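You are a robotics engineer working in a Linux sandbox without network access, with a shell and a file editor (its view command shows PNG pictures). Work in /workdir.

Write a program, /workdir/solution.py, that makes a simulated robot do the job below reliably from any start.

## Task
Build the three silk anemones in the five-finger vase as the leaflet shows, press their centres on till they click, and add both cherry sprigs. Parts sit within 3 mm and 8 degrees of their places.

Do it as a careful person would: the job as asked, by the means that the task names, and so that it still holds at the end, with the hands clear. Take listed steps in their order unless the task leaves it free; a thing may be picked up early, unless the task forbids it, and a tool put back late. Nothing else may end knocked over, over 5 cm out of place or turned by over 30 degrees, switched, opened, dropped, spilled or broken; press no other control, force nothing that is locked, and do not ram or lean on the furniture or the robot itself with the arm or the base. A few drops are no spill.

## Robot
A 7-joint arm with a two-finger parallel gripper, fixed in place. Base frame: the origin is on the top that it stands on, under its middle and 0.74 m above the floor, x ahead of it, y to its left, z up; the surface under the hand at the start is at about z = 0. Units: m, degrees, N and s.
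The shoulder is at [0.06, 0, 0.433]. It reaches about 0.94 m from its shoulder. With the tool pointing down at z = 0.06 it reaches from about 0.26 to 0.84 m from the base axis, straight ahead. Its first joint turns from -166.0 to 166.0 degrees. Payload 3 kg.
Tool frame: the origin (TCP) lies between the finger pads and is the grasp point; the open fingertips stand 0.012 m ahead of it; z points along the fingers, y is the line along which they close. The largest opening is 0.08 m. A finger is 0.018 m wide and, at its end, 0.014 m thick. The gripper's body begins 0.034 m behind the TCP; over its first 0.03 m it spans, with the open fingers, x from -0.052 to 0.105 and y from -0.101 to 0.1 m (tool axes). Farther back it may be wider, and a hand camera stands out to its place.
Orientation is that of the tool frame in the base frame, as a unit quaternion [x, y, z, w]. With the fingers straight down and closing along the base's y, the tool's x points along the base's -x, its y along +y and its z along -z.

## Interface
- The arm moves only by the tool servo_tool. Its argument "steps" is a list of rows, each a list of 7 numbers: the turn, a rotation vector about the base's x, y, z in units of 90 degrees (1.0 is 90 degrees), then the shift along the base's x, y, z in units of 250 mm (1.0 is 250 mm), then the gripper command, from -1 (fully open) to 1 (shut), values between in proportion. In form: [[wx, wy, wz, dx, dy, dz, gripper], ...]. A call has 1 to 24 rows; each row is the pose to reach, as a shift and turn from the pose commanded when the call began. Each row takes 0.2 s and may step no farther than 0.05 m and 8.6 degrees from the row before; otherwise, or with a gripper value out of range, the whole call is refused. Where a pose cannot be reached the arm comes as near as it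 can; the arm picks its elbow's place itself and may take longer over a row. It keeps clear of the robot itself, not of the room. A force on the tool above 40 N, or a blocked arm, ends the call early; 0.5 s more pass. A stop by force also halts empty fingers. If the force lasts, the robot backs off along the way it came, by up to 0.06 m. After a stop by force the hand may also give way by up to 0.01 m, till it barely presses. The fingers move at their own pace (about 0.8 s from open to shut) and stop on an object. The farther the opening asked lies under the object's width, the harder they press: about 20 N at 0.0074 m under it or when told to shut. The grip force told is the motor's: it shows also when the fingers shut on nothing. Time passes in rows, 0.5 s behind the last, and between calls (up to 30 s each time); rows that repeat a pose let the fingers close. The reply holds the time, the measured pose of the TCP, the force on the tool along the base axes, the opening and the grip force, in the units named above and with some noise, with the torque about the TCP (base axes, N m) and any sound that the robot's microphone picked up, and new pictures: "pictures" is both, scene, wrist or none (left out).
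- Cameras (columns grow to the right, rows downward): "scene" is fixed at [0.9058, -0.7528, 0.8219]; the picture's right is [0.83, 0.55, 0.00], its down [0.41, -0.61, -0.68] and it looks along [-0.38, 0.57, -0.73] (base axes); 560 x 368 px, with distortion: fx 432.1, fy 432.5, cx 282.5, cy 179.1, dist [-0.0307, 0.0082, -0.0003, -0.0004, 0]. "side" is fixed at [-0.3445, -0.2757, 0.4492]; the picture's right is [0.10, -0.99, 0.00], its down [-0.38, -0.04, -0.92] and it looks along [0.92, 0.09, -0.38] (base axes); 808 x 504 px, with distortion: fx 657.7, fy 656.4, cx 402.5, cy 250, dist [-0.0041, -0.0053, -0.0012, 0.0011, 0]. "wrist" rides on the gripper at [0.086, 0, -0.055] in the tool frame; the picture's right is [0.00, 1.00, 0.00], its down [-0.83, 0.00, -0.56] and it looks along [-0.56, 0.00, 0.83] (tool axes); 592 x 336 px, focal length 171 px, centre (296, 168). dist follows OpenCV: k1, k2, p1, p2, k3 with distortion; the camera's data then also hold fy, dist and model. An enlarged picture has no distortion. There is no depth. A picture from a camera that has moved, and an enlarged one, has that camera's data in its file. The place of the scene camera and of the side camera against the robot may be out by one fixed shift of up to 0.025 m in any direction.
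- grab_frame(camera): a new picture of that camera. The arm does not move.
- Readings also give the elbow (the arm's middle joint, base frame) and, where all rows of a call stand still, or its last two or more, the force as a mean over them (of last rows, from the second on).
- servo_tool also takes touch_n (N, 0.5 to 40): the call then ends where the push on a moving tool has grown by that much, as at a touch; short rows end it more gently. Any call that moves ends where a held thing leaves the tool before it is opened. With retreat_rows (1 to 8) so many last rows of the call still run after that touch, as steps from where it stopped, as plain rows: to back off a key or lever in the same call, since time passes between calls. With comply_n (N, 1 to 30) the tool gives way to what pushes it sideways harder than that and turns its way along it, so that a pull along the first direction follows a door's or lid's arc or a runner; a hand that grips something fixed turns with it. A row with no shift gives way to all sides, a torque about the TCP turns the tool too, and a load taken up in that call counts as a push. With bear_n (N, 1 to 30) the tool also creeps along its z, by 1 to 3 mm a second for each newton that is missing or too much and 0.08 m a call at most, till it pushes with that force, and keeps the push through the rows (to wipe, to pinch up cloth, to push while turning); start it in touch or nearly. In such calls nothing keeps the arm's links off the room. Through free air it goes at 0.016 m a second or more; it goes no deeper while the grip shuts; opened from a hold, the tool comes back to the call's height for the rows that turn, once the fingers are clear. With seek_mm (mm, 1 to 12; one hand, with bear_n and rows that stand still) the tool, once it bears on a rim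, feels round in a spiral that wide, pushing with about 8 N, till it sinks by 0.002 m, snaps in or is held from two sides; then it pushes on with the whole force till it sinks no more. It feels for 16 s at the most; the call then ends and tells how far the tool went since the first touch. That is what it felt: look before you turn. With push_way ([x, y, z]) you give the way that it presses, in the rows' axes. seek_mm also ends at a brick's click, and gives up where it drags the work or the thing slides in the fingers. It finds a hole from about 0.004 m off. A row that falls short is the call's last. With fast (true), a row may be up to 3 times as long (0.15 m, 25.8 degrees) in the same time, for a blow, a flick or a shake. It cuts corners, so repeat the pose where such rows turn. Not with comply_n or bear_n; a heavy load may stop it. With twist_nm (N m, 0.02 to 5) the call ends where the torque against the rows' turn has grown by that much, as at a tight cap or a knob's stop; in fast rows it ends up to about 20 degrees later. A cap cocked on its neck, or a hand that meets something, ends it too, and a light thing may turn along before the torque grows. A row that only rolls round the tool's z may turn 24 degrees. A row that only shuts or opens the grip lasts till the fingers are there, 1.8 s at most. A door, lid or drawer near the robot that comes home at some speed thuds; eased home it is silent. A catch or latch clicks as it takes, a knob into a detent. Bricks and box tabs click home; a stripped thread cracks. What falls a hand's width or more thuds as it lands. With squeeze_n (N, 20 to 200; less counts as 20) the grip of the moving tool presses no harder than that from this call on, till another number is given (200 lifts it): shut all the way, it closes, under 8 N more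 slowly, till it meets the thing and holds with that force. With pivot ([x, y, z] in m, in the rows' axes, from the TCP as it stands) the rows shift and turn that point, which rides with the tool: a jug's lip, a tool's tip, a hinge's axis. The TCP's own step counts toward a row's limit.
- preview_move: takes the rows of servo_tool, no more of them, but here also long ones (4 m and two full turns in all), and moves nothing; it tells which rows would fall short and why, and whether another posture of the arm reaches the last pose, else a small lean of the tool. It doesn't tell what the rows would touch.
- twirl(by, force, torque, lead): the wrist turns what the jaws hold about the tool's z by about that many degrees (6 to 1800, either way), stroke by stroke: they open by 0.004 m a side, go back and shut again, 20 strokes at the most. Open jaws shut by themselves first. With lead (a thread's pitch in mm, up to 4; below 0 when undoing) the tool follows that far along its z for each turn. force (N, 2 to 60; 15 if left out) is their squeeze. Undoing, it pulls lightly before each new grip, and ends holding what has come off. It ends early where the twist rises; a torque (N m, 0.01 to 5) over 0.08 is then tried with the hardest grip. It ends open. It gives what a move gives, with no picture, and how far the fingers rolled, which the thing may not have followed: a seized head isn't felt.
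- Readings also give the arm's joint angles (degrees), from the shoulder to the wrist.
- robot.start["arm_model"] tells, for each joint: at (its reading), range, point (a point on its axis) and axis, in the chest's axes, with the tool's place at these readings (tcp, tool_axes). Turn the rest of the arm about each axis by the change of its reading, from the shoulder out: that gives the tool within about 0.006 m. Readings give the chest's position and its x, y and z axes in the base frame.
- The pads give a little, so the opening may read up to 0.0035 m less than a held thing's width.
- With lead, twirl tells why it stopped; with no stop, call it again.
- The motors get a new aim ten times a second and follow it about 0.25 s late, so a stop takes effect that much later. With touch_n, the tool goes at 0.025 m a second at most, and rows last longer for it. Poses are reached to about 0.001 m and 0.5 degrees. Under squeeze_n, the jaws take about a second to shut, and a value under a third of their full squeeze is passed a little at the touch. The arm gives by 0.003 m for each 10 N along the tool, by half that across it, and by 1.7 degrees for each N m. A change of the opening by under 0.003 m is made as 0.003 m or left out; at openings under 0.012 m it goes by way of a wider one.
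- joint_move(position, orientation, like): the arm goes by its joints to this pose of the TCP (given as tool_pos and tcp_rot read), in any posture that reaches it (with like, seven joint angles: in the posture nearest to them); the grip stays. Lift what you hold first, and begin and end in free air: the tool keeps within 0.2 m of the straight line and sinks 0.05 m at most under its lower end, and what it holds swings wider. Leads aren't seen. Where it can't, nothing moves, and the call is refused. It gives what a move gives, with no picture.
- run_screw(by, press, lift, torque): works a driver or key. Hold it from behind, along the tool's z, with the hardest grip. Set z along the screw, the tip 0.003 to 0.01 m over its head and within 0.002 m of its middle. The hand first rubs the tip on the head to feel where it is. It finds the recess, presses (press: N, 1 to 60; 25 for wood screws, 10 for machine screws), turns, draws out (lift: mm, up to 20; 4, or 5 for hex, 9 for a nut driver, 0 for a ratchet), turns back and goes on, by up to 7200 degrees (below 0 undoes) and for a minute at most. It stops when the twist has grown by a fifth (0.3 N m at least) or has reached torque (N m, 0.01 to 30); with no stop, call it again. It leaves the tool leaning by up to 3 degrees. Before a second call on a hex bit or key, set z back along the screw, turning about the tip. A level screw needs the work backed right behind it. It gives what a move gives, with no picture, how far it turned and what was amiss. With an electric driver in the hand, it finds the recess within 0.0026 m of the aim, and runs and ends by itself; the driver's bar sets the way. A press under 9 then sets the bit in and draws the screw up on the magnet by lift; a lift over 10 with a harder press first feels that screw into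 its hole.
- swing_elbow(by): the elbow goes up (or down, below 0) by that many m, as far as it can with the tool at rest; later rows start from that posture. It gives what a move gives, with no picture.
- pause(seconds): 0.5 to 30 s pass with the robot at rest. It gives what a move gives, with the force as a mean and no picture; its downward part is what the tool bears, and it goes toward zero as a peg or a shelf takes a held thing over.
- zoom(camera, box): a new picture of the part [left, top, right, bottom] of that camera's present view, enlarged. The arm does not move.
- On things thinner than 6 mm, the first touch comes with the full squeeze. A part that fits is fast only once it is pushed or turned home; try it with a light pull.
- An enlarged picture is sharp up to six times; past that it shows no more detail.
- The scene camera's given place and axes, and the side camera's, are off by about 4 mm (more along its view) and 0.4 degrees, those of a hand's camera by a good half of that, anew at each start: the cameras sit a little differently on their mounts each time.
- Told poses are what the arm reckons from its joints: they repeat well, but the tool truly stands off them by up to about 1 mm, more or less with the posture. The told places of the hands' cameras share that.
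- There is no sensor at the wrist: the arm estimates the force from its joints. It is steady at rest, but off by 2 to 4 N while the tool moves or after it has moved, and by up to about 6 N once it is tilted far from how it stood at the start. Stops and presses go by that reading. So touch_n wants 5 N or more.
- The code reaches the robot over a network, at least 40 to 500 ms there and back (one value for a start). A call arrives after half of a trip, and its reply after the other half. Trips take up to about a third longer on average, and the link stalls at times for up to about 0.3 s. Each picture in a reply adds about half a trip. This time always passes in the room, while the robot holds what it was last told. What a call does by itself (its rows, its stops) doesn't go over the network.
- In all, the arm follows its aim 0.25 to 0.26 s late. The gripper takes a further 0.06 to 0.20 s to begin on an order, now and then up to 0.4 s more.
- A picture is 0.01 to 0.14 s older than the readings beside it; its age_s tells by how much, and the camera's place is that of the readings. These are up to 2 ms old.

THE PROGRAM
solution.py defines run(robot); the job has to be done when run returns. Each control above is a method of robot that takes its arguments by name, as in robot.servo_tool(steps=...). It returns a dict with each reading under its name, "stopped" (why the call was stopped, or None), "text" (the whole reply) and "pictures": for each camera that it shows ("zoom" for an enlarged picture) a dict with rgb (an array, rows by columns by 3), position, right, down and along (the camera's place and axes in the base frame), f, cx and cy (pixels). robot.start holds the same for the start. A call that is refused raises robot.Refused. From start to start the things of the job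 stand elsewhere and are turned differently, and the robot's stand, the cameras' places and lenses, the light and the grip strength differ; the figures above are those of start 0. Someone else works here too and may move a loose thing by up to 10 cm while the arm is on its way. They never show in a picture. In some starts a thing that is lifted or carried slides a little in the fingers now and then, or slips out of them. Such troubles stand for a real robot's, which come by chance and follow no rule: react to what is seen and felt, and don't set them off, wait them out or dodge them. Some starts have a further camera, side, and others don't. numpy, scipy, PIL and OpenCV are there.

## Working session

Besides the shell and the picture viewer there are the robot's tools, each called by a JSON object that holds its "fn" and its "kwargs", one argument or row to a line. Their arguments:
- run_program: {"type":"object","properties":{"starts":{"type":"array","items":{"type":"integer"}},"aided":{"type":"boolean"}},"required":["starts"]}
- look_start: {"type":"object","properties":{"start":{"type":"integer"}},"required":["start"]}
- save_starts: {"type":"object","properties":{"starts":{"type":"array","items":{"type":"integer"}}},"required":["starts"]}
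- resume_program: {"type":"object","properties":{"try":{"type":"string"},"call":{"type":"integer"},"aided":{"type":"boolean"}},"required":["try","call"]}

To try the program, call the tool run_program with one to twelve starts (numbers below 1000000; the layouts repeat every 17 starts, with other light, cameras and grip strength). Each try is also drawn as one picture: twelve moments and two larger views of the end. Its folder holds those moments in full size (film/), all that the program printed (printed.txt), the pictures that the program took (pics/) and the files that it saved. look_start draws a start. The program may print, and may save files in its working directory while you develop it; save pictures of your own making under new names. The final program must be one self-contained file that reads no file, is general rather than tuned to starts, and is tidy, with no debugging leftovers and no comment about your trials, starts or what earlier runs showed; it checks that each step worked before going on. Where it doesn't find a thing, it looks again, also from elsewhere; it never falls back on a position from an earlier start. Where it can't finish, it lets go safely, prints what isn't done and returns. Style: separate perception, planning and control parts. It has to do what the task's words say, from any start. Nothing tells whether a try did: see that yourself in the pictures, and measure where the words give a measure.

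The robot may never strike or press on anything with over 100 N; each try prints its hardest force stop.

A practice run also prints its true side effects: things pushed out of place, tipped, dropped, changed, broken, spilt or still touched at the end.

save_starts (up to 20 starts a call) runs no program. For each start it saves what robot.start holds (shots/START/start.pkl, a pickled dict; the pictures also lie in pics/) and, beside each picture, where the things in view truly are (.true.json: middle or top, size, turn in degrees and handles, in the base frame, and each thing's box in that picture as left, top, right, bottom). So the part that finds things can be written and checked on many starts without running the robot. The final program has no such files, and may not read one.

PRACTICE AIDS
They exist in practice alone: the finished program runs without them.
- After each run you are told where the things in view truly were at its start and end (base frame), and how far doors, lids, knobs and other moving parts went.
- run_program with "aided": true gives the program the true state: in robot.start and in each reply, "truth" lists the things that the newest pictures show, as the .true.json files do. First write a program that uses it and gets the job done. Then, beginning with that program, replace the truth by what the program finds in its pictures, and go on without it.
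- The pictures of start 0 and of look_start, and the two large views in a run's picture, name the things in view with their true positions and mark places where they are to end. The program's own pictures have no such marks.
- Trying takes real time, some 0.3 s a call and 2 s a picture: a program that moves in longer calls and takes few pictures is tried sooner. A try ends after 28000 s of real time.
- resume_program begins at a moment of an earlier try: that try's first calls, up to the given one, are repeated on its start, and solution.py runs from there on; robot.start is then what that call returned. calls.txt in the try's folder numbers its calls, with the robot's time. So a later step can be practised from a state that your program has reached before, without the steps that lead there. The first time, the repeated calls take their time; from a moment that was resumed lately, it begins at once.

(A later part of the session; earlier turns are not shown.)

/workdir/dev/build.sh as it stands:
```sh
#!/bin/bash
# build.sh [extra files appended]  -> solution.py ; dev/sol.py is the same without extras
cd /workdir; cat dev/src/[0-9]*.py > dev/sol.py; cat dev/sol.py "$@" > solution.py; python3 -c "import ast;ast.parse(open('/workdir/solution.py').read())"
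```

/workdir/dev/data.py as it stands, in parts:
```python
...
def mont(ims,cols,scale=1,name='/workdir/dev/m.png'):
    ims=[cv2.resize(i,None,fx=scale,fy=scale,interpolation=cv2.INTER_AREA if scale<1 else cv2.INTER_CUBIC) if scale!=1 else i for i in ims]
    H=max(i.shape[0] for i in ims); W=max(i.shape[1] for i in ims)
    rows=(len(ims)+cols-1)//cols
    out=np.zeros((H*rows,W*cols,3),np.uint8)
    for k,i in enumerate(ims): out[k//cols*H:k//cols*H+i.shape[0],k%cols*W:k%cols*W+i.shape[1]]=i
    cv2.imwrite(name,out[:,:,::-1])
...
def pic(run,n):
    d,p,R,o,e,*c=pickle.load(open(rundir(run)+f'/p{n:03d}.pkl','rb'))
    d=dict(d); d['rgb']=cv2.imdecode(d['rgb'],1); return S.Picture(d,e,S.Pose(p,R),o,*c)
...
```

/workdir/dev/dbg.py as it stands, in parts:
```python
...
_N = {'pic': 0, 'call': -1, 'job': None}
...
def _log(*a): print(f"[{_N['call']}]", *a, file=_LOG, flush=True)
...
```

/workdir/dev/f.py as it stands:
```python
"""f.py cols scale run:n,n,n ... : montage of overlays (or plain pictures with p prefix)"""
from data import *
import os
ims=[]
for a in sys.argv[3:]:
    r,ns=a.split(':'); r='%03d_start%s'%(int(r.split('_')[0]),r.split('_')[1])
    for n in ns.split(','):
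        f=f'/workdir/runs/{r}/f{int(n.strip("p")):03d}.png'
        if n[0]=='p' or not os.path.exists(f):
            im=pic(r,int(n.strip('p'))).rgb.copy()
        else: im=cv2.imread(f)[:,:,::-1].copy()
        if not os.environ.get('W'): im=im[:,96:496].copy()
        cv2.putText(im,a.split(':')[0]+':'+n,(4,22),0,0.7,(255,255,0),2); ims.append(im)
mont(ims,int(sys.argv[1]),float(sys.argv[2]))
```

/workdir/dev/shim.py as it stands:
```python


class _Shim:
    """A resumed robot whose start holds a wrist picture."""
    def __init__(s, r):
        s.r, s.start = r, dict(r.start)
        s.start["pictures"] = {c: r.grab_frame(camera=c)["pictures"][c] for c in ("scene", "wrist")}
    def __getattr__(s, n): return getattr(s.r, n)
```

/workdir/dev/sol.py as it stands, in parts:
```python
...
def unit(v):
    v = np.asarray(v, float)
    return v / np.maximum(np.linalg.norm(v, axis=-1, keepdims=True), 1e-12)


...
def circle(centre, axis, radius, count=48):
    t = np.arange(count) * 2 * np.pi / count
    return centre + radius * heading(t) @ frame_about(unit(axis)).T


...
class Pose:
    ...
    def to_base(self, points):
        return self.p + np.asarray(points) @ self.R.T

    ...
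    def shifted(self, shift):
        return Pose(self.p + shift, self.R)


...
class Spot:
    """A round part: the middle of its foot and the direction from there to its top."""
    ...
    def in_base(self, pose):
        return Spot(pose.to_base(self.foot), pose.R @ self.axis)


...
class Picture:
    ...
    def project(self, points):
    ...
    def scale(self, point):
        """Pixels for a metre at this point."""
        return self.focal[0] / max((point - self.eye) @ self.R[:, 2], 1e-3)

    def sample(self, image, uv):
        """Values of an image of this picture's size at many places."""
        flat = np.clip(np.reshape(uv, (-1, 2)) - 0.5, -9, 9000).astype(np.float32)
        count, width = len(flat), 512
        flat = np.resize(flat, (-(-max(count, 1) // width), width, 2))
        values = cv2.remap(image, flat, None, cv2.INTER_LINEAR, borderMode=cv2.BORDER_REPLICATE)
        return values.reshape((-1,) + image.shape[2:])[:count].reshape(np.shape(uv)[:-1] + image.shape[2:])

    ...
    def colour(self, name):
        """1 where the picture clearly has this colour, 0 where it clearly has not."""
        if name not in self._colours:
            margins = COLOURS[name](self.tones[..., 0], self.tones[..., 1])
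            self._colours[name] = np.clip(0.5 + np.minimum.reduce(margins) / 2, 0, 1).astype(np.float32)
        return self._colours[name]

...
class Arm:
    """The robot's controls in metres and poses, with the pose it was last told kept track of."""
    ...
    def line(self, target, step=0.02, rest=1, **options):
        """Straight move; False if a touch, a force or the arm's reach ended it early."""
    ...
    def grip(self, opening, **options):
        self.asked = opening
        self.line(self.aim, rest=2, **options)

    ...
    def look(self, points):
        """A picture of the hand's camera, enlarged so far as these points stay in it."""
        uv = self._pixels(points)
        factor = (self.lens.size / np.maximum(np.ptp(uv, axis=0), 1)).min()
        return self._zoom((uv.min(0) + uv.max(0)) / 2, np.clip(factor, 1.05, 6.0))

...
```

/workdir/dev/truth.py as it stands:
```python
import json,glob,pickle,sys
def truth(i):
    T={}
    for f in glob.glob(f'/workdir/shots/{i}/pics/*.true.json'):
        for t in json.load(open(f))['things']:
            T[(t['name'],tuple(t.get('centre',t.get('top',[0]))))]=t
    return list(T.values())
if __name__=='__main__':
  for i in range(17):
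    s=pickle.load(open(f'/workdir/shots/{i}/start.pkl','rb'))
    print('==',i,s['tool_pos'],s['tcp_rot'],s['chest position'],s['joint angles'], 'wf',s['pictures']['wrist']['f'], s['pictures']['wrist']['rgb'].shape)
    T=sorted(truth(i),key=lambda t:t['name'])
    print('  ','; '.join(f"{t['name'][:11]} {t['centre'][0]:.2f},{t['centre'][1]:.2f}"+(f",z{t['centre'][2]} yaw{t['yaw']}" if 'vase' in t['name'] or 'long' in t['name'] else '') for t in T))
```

View /workdir/dev/m.png

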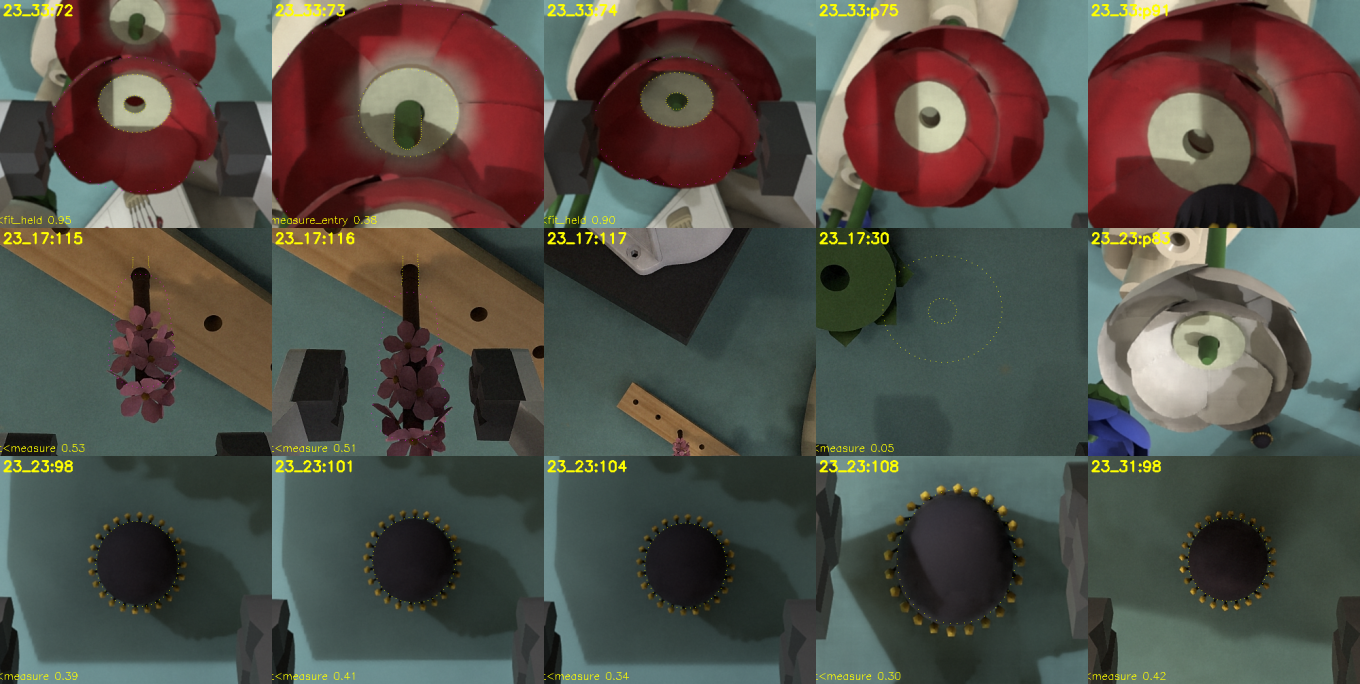

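```bash
cd /workdir && sed -n 281,294p runs/023_start33/calls.txt | tr '\n' ';'; cat > dev/exp.py <<'E'


def _exp(robot):
    arm = Arm(_Shim(robot)); arm.asked = 0.0
    held = Spot(np.array([-3, 0, 21.56]) / 1000, unit([0.18, -0.01, -0.98]))
    spot = held.in_base(arm.pose); _log('foot', spot.foot * 1000, spot.axis)
    def show():
        arm.look(circle(spot.foot, spot.axis, 0.045, 8)); arm.grip(arm.asked)
        _log(arm.opening, arm.force, [(o['name'][:5], o['centre']) for o in _N['truth'] if np.linalg.norm(np.array(o['centre']) - spot.foot) < 0.06])
    show()
    w = arm.opening
    arm.grip(w + 0.004); show()
    arm.grip(max(w + 0.008, 0.051)); show()
    for k in range(3): arm.line(arm.aim.shifted(spot.axis * 0.015), step=0.015); show()
_runjob = _exp
E
dev/build.sh dev/dbg.py dev/shim.py dev/exp.py
```

```text
281 433.8 s zoom;282 434.2 s zoom;283 435.4 s servo_tool;284 436.7 s servo_tool;285 437.8 s servo_tool;286 438.9 s servo_tool;287 440.1 s servo_tool;288 441.7 s servo_tool;289 441.9 s zoom;290 443.6 s servo_tool;291 445.1 s servo_tool;292 446.7 s servo_tool;293 446.9 s zoom;294 450.7 s servo_tool;
```

{"fn": "resume_program", "kwargs": {
  "try": "023_start33",
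  "call": 288,
  "aided": true
}}

```text
start 33: the program ran to its end; ended at 459 s after 19 calls; force stops 0; side effects: none; picture: runs/028_start33/film.png
truly, at the start (base frame, m): five-finger vase middle [0.485, 0.23, 0.04], turned -128.0 degrees; short flower stem middle [0.178, 0.106, 0.065], turned 41.0 degrees; calyx middle [0.291, 0.369, 0.005], turned 99.0 degrees; large petal ring middle [0.753, 0.411, 0.009], turned 48.0 degrees; small petal ring middle [0.685, 0.273, 0.008], turned -66.0 degrees; long flower stem middle [0.278, 0.193, 0.083], turned 41.0 degrees; calyx middle [0.314, 0.052, 0.005], turned -118.0 degrees; large petal ring middle [0.365, 0.296, 0.009], turned 8.0 degrees; small petal ring middle [0.612, 0.16, 0.008], turned 47.0 degrees; short flower stem middle [0.211, 0.135, 0.065], turned 41.0 degrees; calyx middle [0.308, -0.072, 0.005], turned 52.0 degrees; large petal ring middle [0.613, 0.505, 0.009], turned 91.0 degrees; small petal ring middle [0.58, 0.382, 0.008], turned -7.0 degrees; cherry blossom sprig middle [0.311, 0.222, 0.063], turned 41.0 degrees; cherry blossom sprig middle [0.244, 0.164, 0.063], turned 41.0 degrees; flower centre middle [0.475, 0.099, 0.01], turned -149.0 degrees
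truly, at the end (base frame, m): five-finger vase middle [0.485, 0.23, 0.04], turned -128.0 degrees; short flower stem middle [0.543, 0.302, 0.106], turned 29.0 degrees; calyx middle [0.422, 0.148, 0.142], turned 125.0 degrees; large petal ring middle [0.42, 0.145, 0.156], turned -36.0 degrees; small petal ring middle [0.417, 0.134, 0.203], turned 1.0 degrees; long flower stem middle [0.485, 0.23, 0.126], turned 0.0 degrees; calyx middle [0.55, 0.311, 0.142], turned -64.0 degrees; large petal ring middle [0.486, 0.229, 0.196], turned 7.0 degrees; small petal ring middle [0.612, 0.16, 0.008], turned 47.0 degrees; short flower stem middle [0.428, 0.157, 0.106], turned 46.0 degrees; calyx middle [0.486, 0.229, 0.182], turned 97.0 degrees; large petal ring middle [0.552, 0.314, 0.156], turned 51.0 degrees; small petal ring middle [0.58, 0.382, 0.008], turned -7.0 degrees; cherry blossom sprig middle [0.311, 0.221, 0.063], turned 41.0 degrees; cherry blossom sprig middle [0.244, 0.164, 0.063], turned 41.0 degrees; flower centre middle [0.475, 0.099, 0.01], turned -149.0 degrees
```

```bash
cd /workdir/dev && cut -c1-250 ../runs/028_start33/log.txt; W=1 python3 f.py 3 0.7 28_33:1,2,3,4,5,6
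```

```text
[2] foot [419.2  145.26 156.75] [-0.16 -0.22  0.96]
[4] 0.0429 [ 0.9 -0.2  0.4] [('calyx', [0.421, 0.148, 0.142]), ('large', [0.419, 0.144, 0.155]), ('small', [0.418, 0.143, 0.164]), ('short', [0.428, 0.157, 0.106])]
[7] 0.0467 [ 0.8 -0.6  0.5] [('calyx', [0.422, 0.148, 0.142]), ('large', [0.42, 0.145, 0.156]), ('small', [0.419, 0.144, 0.164]), ('short', [0.428, 0.157, 0.106])]
[10] 0.0509 [ 0.6 -0.5  0.6] [('calyx', [0.423, 0.148, 0.142]), ('large', [0.421, 0.145, 0.156]), ('small', [0.421, 0.144, 0.165]), ('short', [0.429, 0.157, 0.106])]
[13] 0.0509 [ 0.  -0.7 -1.2] [('calyx', [0.422, 0.148, 0.142]), ('large', [0.42, 0.145, 0.156]), ('small', [0.42, 0.141, 0.176]), ('short', [0.428, 0.157, 0.106])]
[16] 0.0509 [ 1.4 -0.5 -1.3] [('calyx', [0.422, 0.148, 0.142]), ('large', [0.42, 0.145, 0.156]), ('small', [0.419, 0.138, 0.189]), ('short', [0.428, 0.157, 0.106])]
[19] 0.0509 [ 0.7  0.4 -0.7] [('calyx', [0.422, 0.148, 0.142]), ('large', [0.42, 0.145, 0.156]), ('small', [0.417, 0.134, 0.203]), ('short', [0.428, 0.157, 0.106])]
```

View /workdir/dev/m.png

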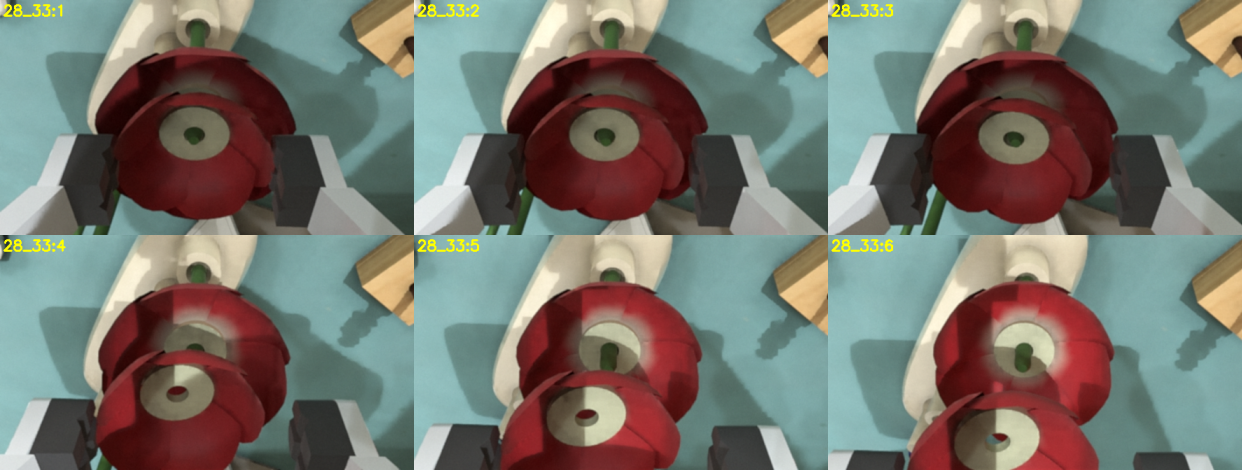

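```bash
cd /workdir && cat > dev/exp.py <<'E'


def _exp(robot):
    arm = Arm(_Shim(robot)); arm.asked = 0.0
    held = Spot(np.array([-3, 0, 21.56]) / 1000, unit([0.18, -0.01, -0.98]))
    spot = held.in_base(arm.pose); _log('foot', spot.foot * 1000, spot.axis)
    def show(k=0.045):
        arm.look(circle(spot.foot, spot.axis, k, 8)); arm.grip(arm.asked)
        _log(arm.opening, arm.force, [(o['name'][:5], o['centre']) for o in _N['truth'] if 'ring' in o['name'] and np.linalg.norm(np.array(o['centre']) - spot.foot) < 0.06])
    w = arm.opening
    arm.look(arm.pose.to_base([[0, -0.022, 0.01], [0, -0.03, -0.01]])); arm.look(arm.pose.to_base([[0, 0.022, 0.01], [0, 0.03, -0.01]]))
    arm.grip(w + 0.004)
    arm.grip(max(w + 0.008, 0.051))
    arm.look(arm.pose.to_base([[0, -0.026, 0.01], [0, -0.034, -0.01]]))
    for k in (0.055, 0.059, 0.063): arm.grip(k); show()
_runjob = _exp
E
dev/build.sh dev/dbg.py dev/shim.py dev/exp.py
```

```text
(no output)
```

{"fn": "resume_program", "kwargs": {
  "try": "023_start33",
  "call": 288,
  "aided": true
}}

```text
start 33: the program ran to its end; ended at 456 s after 16 calls; force stops 0; side effects: none; picture: runs/029_start33/film.png
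truly, at the start (base frame, m): five-finger vase middle [0.485, 0.23, 0.04], turned -128.0 degrees; short flower stem middle [0.178, 0.106, 0.065], turned 41.0 degrees; calyx middle [0.291, 0.369, 0.005], turned 99.0 degrees; large petal ring middle [0.753, 0.411, 0.009], turned 48.0 degrees; small petal ring middle [0.685, 0.273, 0.008], turned -66.0 degrees; long flower stem middle [0.278, 0.193, 0.083], turned 41.0 degrees; calyx middle [0.314, 0.052, 0.005], turned -118.0 degrees; large petal ring middle [0.365, 0.296, 0.009], turned 8.0 degrees; small petal ring middle [0.612, 0.16, 0.008], turned 47.0 degrees; short flower stem middle [0.211, 0.135, 0.065], turned 41.0 degrees; calyx middle [0.308, -0.072, 0.005], turned 52.0 degrees; large petal ring middle [0.613, 0.505, 0.009], turned 91.0 degrees; small petal ring middle [0.58, 0.382, 0.008], turned -7.0 degrees; cherry blossom sprig middle [0.311, 0.222, 0.063], turned 41.0 degrees; cherry blossom sprig middle [0.244, 0.164, 0.063], turned 41.0 degrees; flower centre middle [0.475, 0.099, 0.01], turned -149.0 degrees
truly, at the end (base frame, m): five-finger vase middle [0.485, 0.23, 0.04], turned -128.0 degrees; short flower stem middle [0.543, 0.302, 0.106], turned 29.0 degrees; large petal ring middle [0.419, 0.145, 0.155], turned -37.0 degrees; small petal ring middle [0.418, 0.145, 0.158], turned -1.0 degrees; long flower stem middle [0.485, 0.23, 0.126], turned 0.0 degrees; calyx middle [0.55, 0.311, 0.142], turned -64.0 degrees; large petal ring middle [0.486, 0.229, 0.196], turned 7.0 degrees; small petal ring middle [0.612, 0.16, 0.008], turned 47.0 degrees; short flower stem middle [0.428, 0.157, 0.106], turned 44.0 degrees; calyx middle [0.486, 0.229, 0.182], turned 97.0 degrees; large petal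 ring middle [0.552, 0.314, 0.156], turned 51.0 degrees; small petal ring middle [0.58, 0.382, 0.008], turned -7.0 degrees; cherry blossom sprig middle [0.311, 0.221, 0.063], turned 41.0 degrees; cherry blossom sprig middle [0.244, 0.164, 0.063], turned 41.0 degrees; flower centre middle [0.475, 0.099, 0.01], turned -149.0 degrees; flower centre middle [0.555, 0.101, 0.01], turned -91.0 degrees
```

```bash
cd /workdir/dev && r=$(ls -d ../runs/*_start33 | tail -1); cut -c1-250 $r/log.txt; W=1 python3 f.py 3 0.8 $(basename $r | sed 's/start//'):1,2,3,4,5,6
```

```text
[2] foot [419.2  145.26 156.75] [-0.16 -0.22  0.96]
[10] 0.0547 [ 0.7 -0.5  0.5] [('large', [0.419, 0.145, 0.155]), ('small', [0.418, 0.145, 0.158])]
[13] 0.0589 [ 0.8 -0.5  0.4] [('large', [0.419, 0.145, 0.155]), ('small', [0.418, 0.145, 0.158])]
[16] 0.0631 [ 0.8 -0.5  0.4] [('large', [0.419, 0.145, 0.155]), ('small', [0.418, 0.145, 0.158])]
```

View /workdir/dev/m.png

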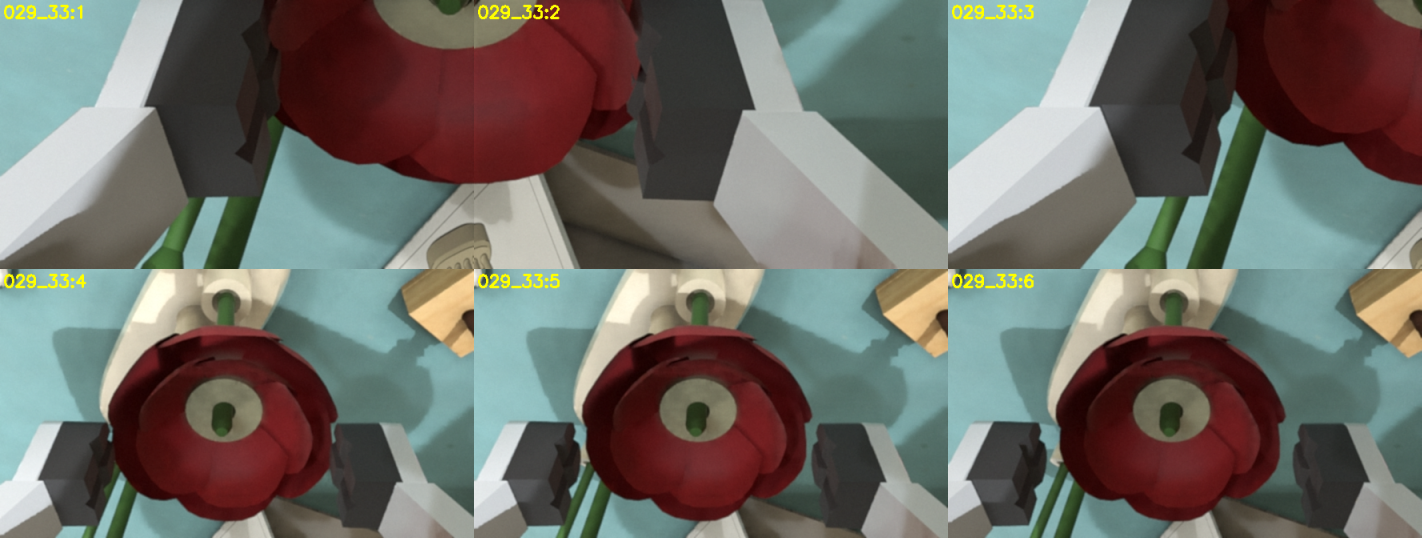

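```bash
cd /workdir/dev && awk '/^\[3[0-9]\]|^\[4[0-9]\]|^\[50\]/' ../runs/023_start29/log.txt | cut -c1-150; grep -h -B3 -A3 "VaseMoved" ../runs/016_start5/log.txt | cut -c1-150 | head -12; python3 f.py 4 0.8 23_29:14,15,16,18 23_19:88,89,90 23_31:117
```

```text
[31]   fit fit_part<measure [13] sup 0.81 vis 1.00 [-0.11 -0.03 -0.07] [-0.46 -0.38  0.  ]
[34] pick -> w 4.4 held [ 72.55   0.8  125.35] [-0.5  -0.   -0.87]
[37]   fit fit_part<fit_held_rod [14] sup 0.61 vis 1.08 [ 0.33 -0.3   0.14] [0.3  1.81 0.  ]
[37] measure_held -> w 4.4 held [ 76.79  -0.15 123.15] [-0.53  0.   -0.85] q [ -10.    1.    8.  148.    4.   62. -176.]
[39]   fit fit_part<fit_held_rod [15] sup 0.48 vis 1.09 [0.09 0.25 0.06] [0.04 0.69 0.  ]
[39] measure_held -> w 4.4 held [ 78.37   0.03 122.27] [-0.54  0.   -0.84] q [  -9.    2.    8.  147.   -0.   63. -180.]
[40]   fit fit_mouth<measure_entry [16] sup 0.79 vis 0.97 [-0.11  0.63  0.09] [0. 0. 0.]
[45]    ~ stopped in row 2: the force on the tool passed its limit at 43 N (the readings are from after the stop); the commanded pose is now the measu
[45] DEPTH long stem 2 -2.8 28.3
[46]   fit fit_part<fit_held_rod [17] sup 0.55 vis 1.11 [ 0.97 -0.33  1.64] [-0.31  0.07  0.  ]
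[46] INHAND [-13.75  -0.18  -2.56] 4.9 0.87
[50]   fit fit_part<fit_held_rod [18] sup 0.55 vis 1.11 [1.4  0.07 2.18] [-0.33 -0.14  0.  ]
[50] measure_held -> w 4.6 held [ 68.53   0.65 132.26] [-0.46 -0.   -0.89] q [   5.   -5.  -16.  157.   34.   52. -148.]
[57]   fit fit_part<fit_held [18] sup 0.96 vis 0.42 [ 0.23 -0.06  0.01] [-0.14 -0.08  0.  ]
[57] measure_held -> w 4.6 held [-48.99  -0.28 135.32] [ 0.34  0.   -0.94] q [39. 44. -3. 80.  4. 77.  4.]
[58]   fit fit_mouth<measure_entry [19] sup 0.05 vis 1.00 [-3.91 -1.26 -0.  ] [0. 0. 0.]
[58] !! insert VaseMoved the vase isn't where it was
[70] look_again -> short stem [221. 104.]; short stem [183.  82.]; sprig [335. 171.]; sprig [259. 127.]; calyx [301. 333.]; centre [247. 306.]; white 
[72]   fit fit_part<fit_held [26] sup 0.85 vis 0.42 [ 0.2  -0.19 -0.09] [-0.05  0.24  0.  ]
[72] measure_held -> w 4.6 held [-48.23  -0.35 135.43] [ 0.34  0.   -0.94] q [ 48.  37.  -2.  91.  -4.  71. -12.]
--
[269]   fit fit_part<fit_held [74] sup 0.61 vis 1.00 [ 0.36 -0.21  0.22] [ 0.56 -0.06  0.  ]
[269] measure_held -> w 59.3 held [-3.07 -0.48 18.24] [ 0.17  0.01 -0.98] q [ 45.  31.  -1. 101.   2.  58.   5.]
[270]   fit fit_pin<measure_entry [75] sup 0.24 vis 1.30 [0.98 1.88 0.1 ] [-1.37  0.48  0.  ]
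[270] !! insert VaseMoved the vase isn't where it was
```

View /workdir/dev/m.png

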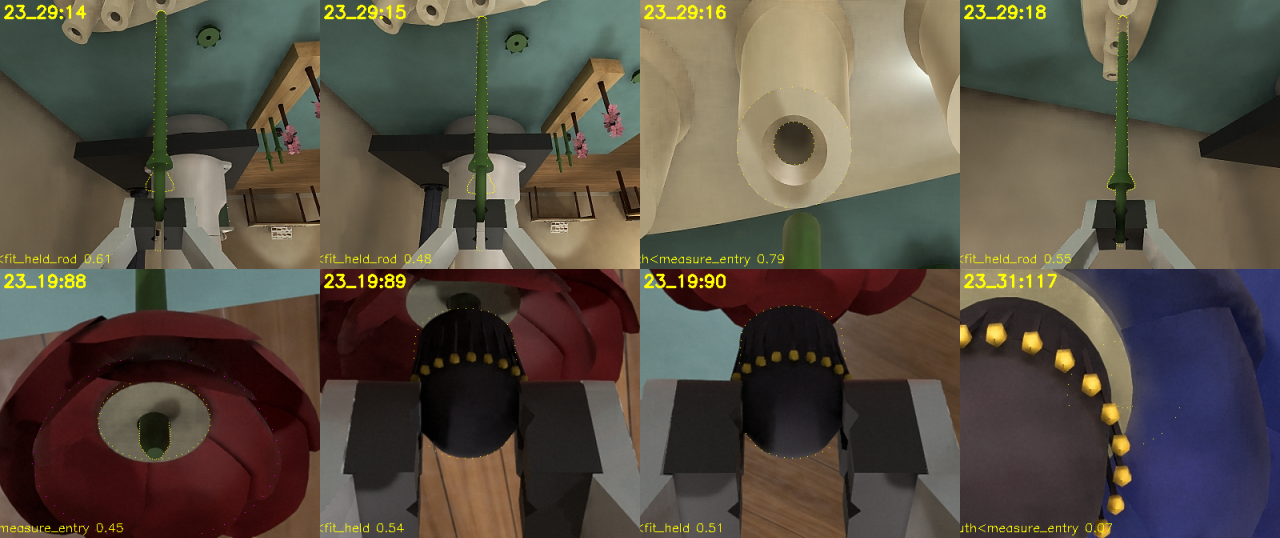

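```bash
cd /workdir/dev && cat > t.py <<'E'
from data import *
from scipy import ndimage
from scipy.optimize import least_squares
np.set_printoptions(precision=2,suppress=True,linewidth=220)
ims=[]
for r,ns,at in (('022_start3',(65,66),(0.749,-0.092,0.009)),('022_start9',(70,71),(0.559,-0.123,0.009)),('022_start15',(77,78),(0.347,-0.144,0.01))):
    P=[pic(r,n) for n in ns]; D=[]
    for p in P:
        t=p.tones; uv=p.project(np.array(at)); m=(t[...,1]<-0.55); yy,xx=np.mgrid[:336,:592]; m&=np.hypot(xx-uv[0],yy-uv[1])<60
        print('gold',np.percentile(t[m],[10,50,90],axis=0).ravel(), 'scale',p.scale(np.array(at))/1000)
        l,n=ndimage.label(m); D.append(np.array(ndimage.center_of_mass(m,l,range(1,n+1)))[:,::-1]+0.5)
    def circ(x): return S.circle(x[:3],S.unit([np.sin(x[3])*np.cos(x[4]),np.sin(x[3])*np.sin(x[4]),np.cos(x[3])]),x[5],720)
    def res(x): return np.concatenate([S.cdist(d,p.project(circ(x))).min(1) for d,p in zip(D,P)])
    best=min((least_squares(res,[*at,a,b,0.0095],x_scale=[1e-3]*3+[.1,.1,1e-3],diff_step=1e-3,loss='soft_l1') for a in (0.05,1.5) for b in np.arange(0.1,6.2,0.8)),key=lambda o:o.cost)
    x=best.x; print(r,x[:3]*1e3,np.degrees(x[3:5]),x[5]*1e3,best.cost,[len(d) for d in D])
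    ax=S.unit([np.sin(x[3])*np.cos(x[4]),np.sin(x[3])*np.sin(x[4]),np.cos(x[3])])
    # space carving with the dark silhouette
    for h in np.arange(-15,15.1,1.5):
        rs=[]
        for p in P:
            t=p.tones; dark=((p.colour('table')<0.5)).astype(np.float32)
            rad=np.arange(0,12,0.1); ok=[p.sample(dark,p.project(S.circle(x[:3]+ax*h/1e3,ax,q/1e3,40))).min()>0.5 for q in rad]
            rs.append(rad[np.argmin(ok)])
        print(f"{h:.1f}:{min(rs):.1f}",end=' ')
    print()
    for p in P:
        u,v=p.project(np.array(at)).astype(int); ims.append(cv2.resize(p.rgb[v-60:v+60,u-60:u+60],None,fx=2,fy=2,interpolation=cv2.INTER_CUBIC))
mont(ims,6,1)
E
python3 t.py
```

```text
gold [-0.26 -0.86  4.15 -0.21 -0.71  4.77 -0.18 -0.6   5.16] scale 3.6524072650477017
gold [-0.26 -1.    3.75 -0.22 -0.75  4.53 -0.18 -0.6   4.98] scale 3.6589304644088356
022_start3 [751.19 -92.83   7.74] [90.68 10.53] 9.938330231478544 1.8951742548111097 [4, 4]
-15.0:0.0 -13.5:0.0 -12.0:5.6 -10.5:7.9 -9.0:7.7 -7.5:7.6 -6.0:7.9 -4.5:7.8 -3.0:8.1 -1.5:8.1 0.0:8.8 1.5:9.2 3.0:6.7 4.5:6.1 6.0:4.6 7.5:1.9 9.0:0.0 10.5:0.0 12.0:0.0 13.5:0.0 15.0:0.0 
gold [-0.28 -1.03  3.72 -0.21 -0.77  4.53 -0.18 -0.62  5.07] scale 3.807579868695881
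gold [-0.26 -0.99  3.97 -0.21 -0.75  4.63 -0.17 -0.61  5.08] scale 3.805180544419417
022_start9 [ 558.23 -122.86    6.92] [86.58  3.09] 7.865960699923511 1.4932098983462443 [4, 4]
-15.0:0.0 -13.5:0.0 -12.0:0.0 -10.5:0.0 -9.0:0.0 -7.5:4.1 -6.0:6.0 -4.5:6.8 -3.0:7.6 -1.5:9.9 0.0:10.2 1.5:9.2 3.0:8.3 4.5:8.2 6.0:7.8 7.5:7.3 9.0:6.8 10.5:6.7 12.0:5.8 13.5:0.0 15.0:0.0 
gold [-0.27 -0.92  3.41 -0.2  -0.69  4.33 -0.15 -0.58  4.98] scale 3.6037044571037065
gold [-0.23 -0.87  3.63 -0.18 -0.72  4.4  -0.14 -0.6   4.99] scale 4.023092925026759
022_start15 [ 347.36 -144.61   11.69] [ -2.28 112.24] 9.700239421342054 4.131365644931013 [18, 11]
-15.0:7.1 -13.5:7.6 -12.0:8.0 -10.5:7.5 -9.0:8.5 -7.5:8.5 -6.0:8.4 -4.5:8.5 -3.0:8.4 -1.5:8.4 0.0:8.3 1.5:8.2 3.0:7.7 4.5:6.8 6.0:5.6 7.5:4.7 9.0:3.6 10.5:2.5 12.0:1.4 13.5:0.4 15.0:0.0 
```

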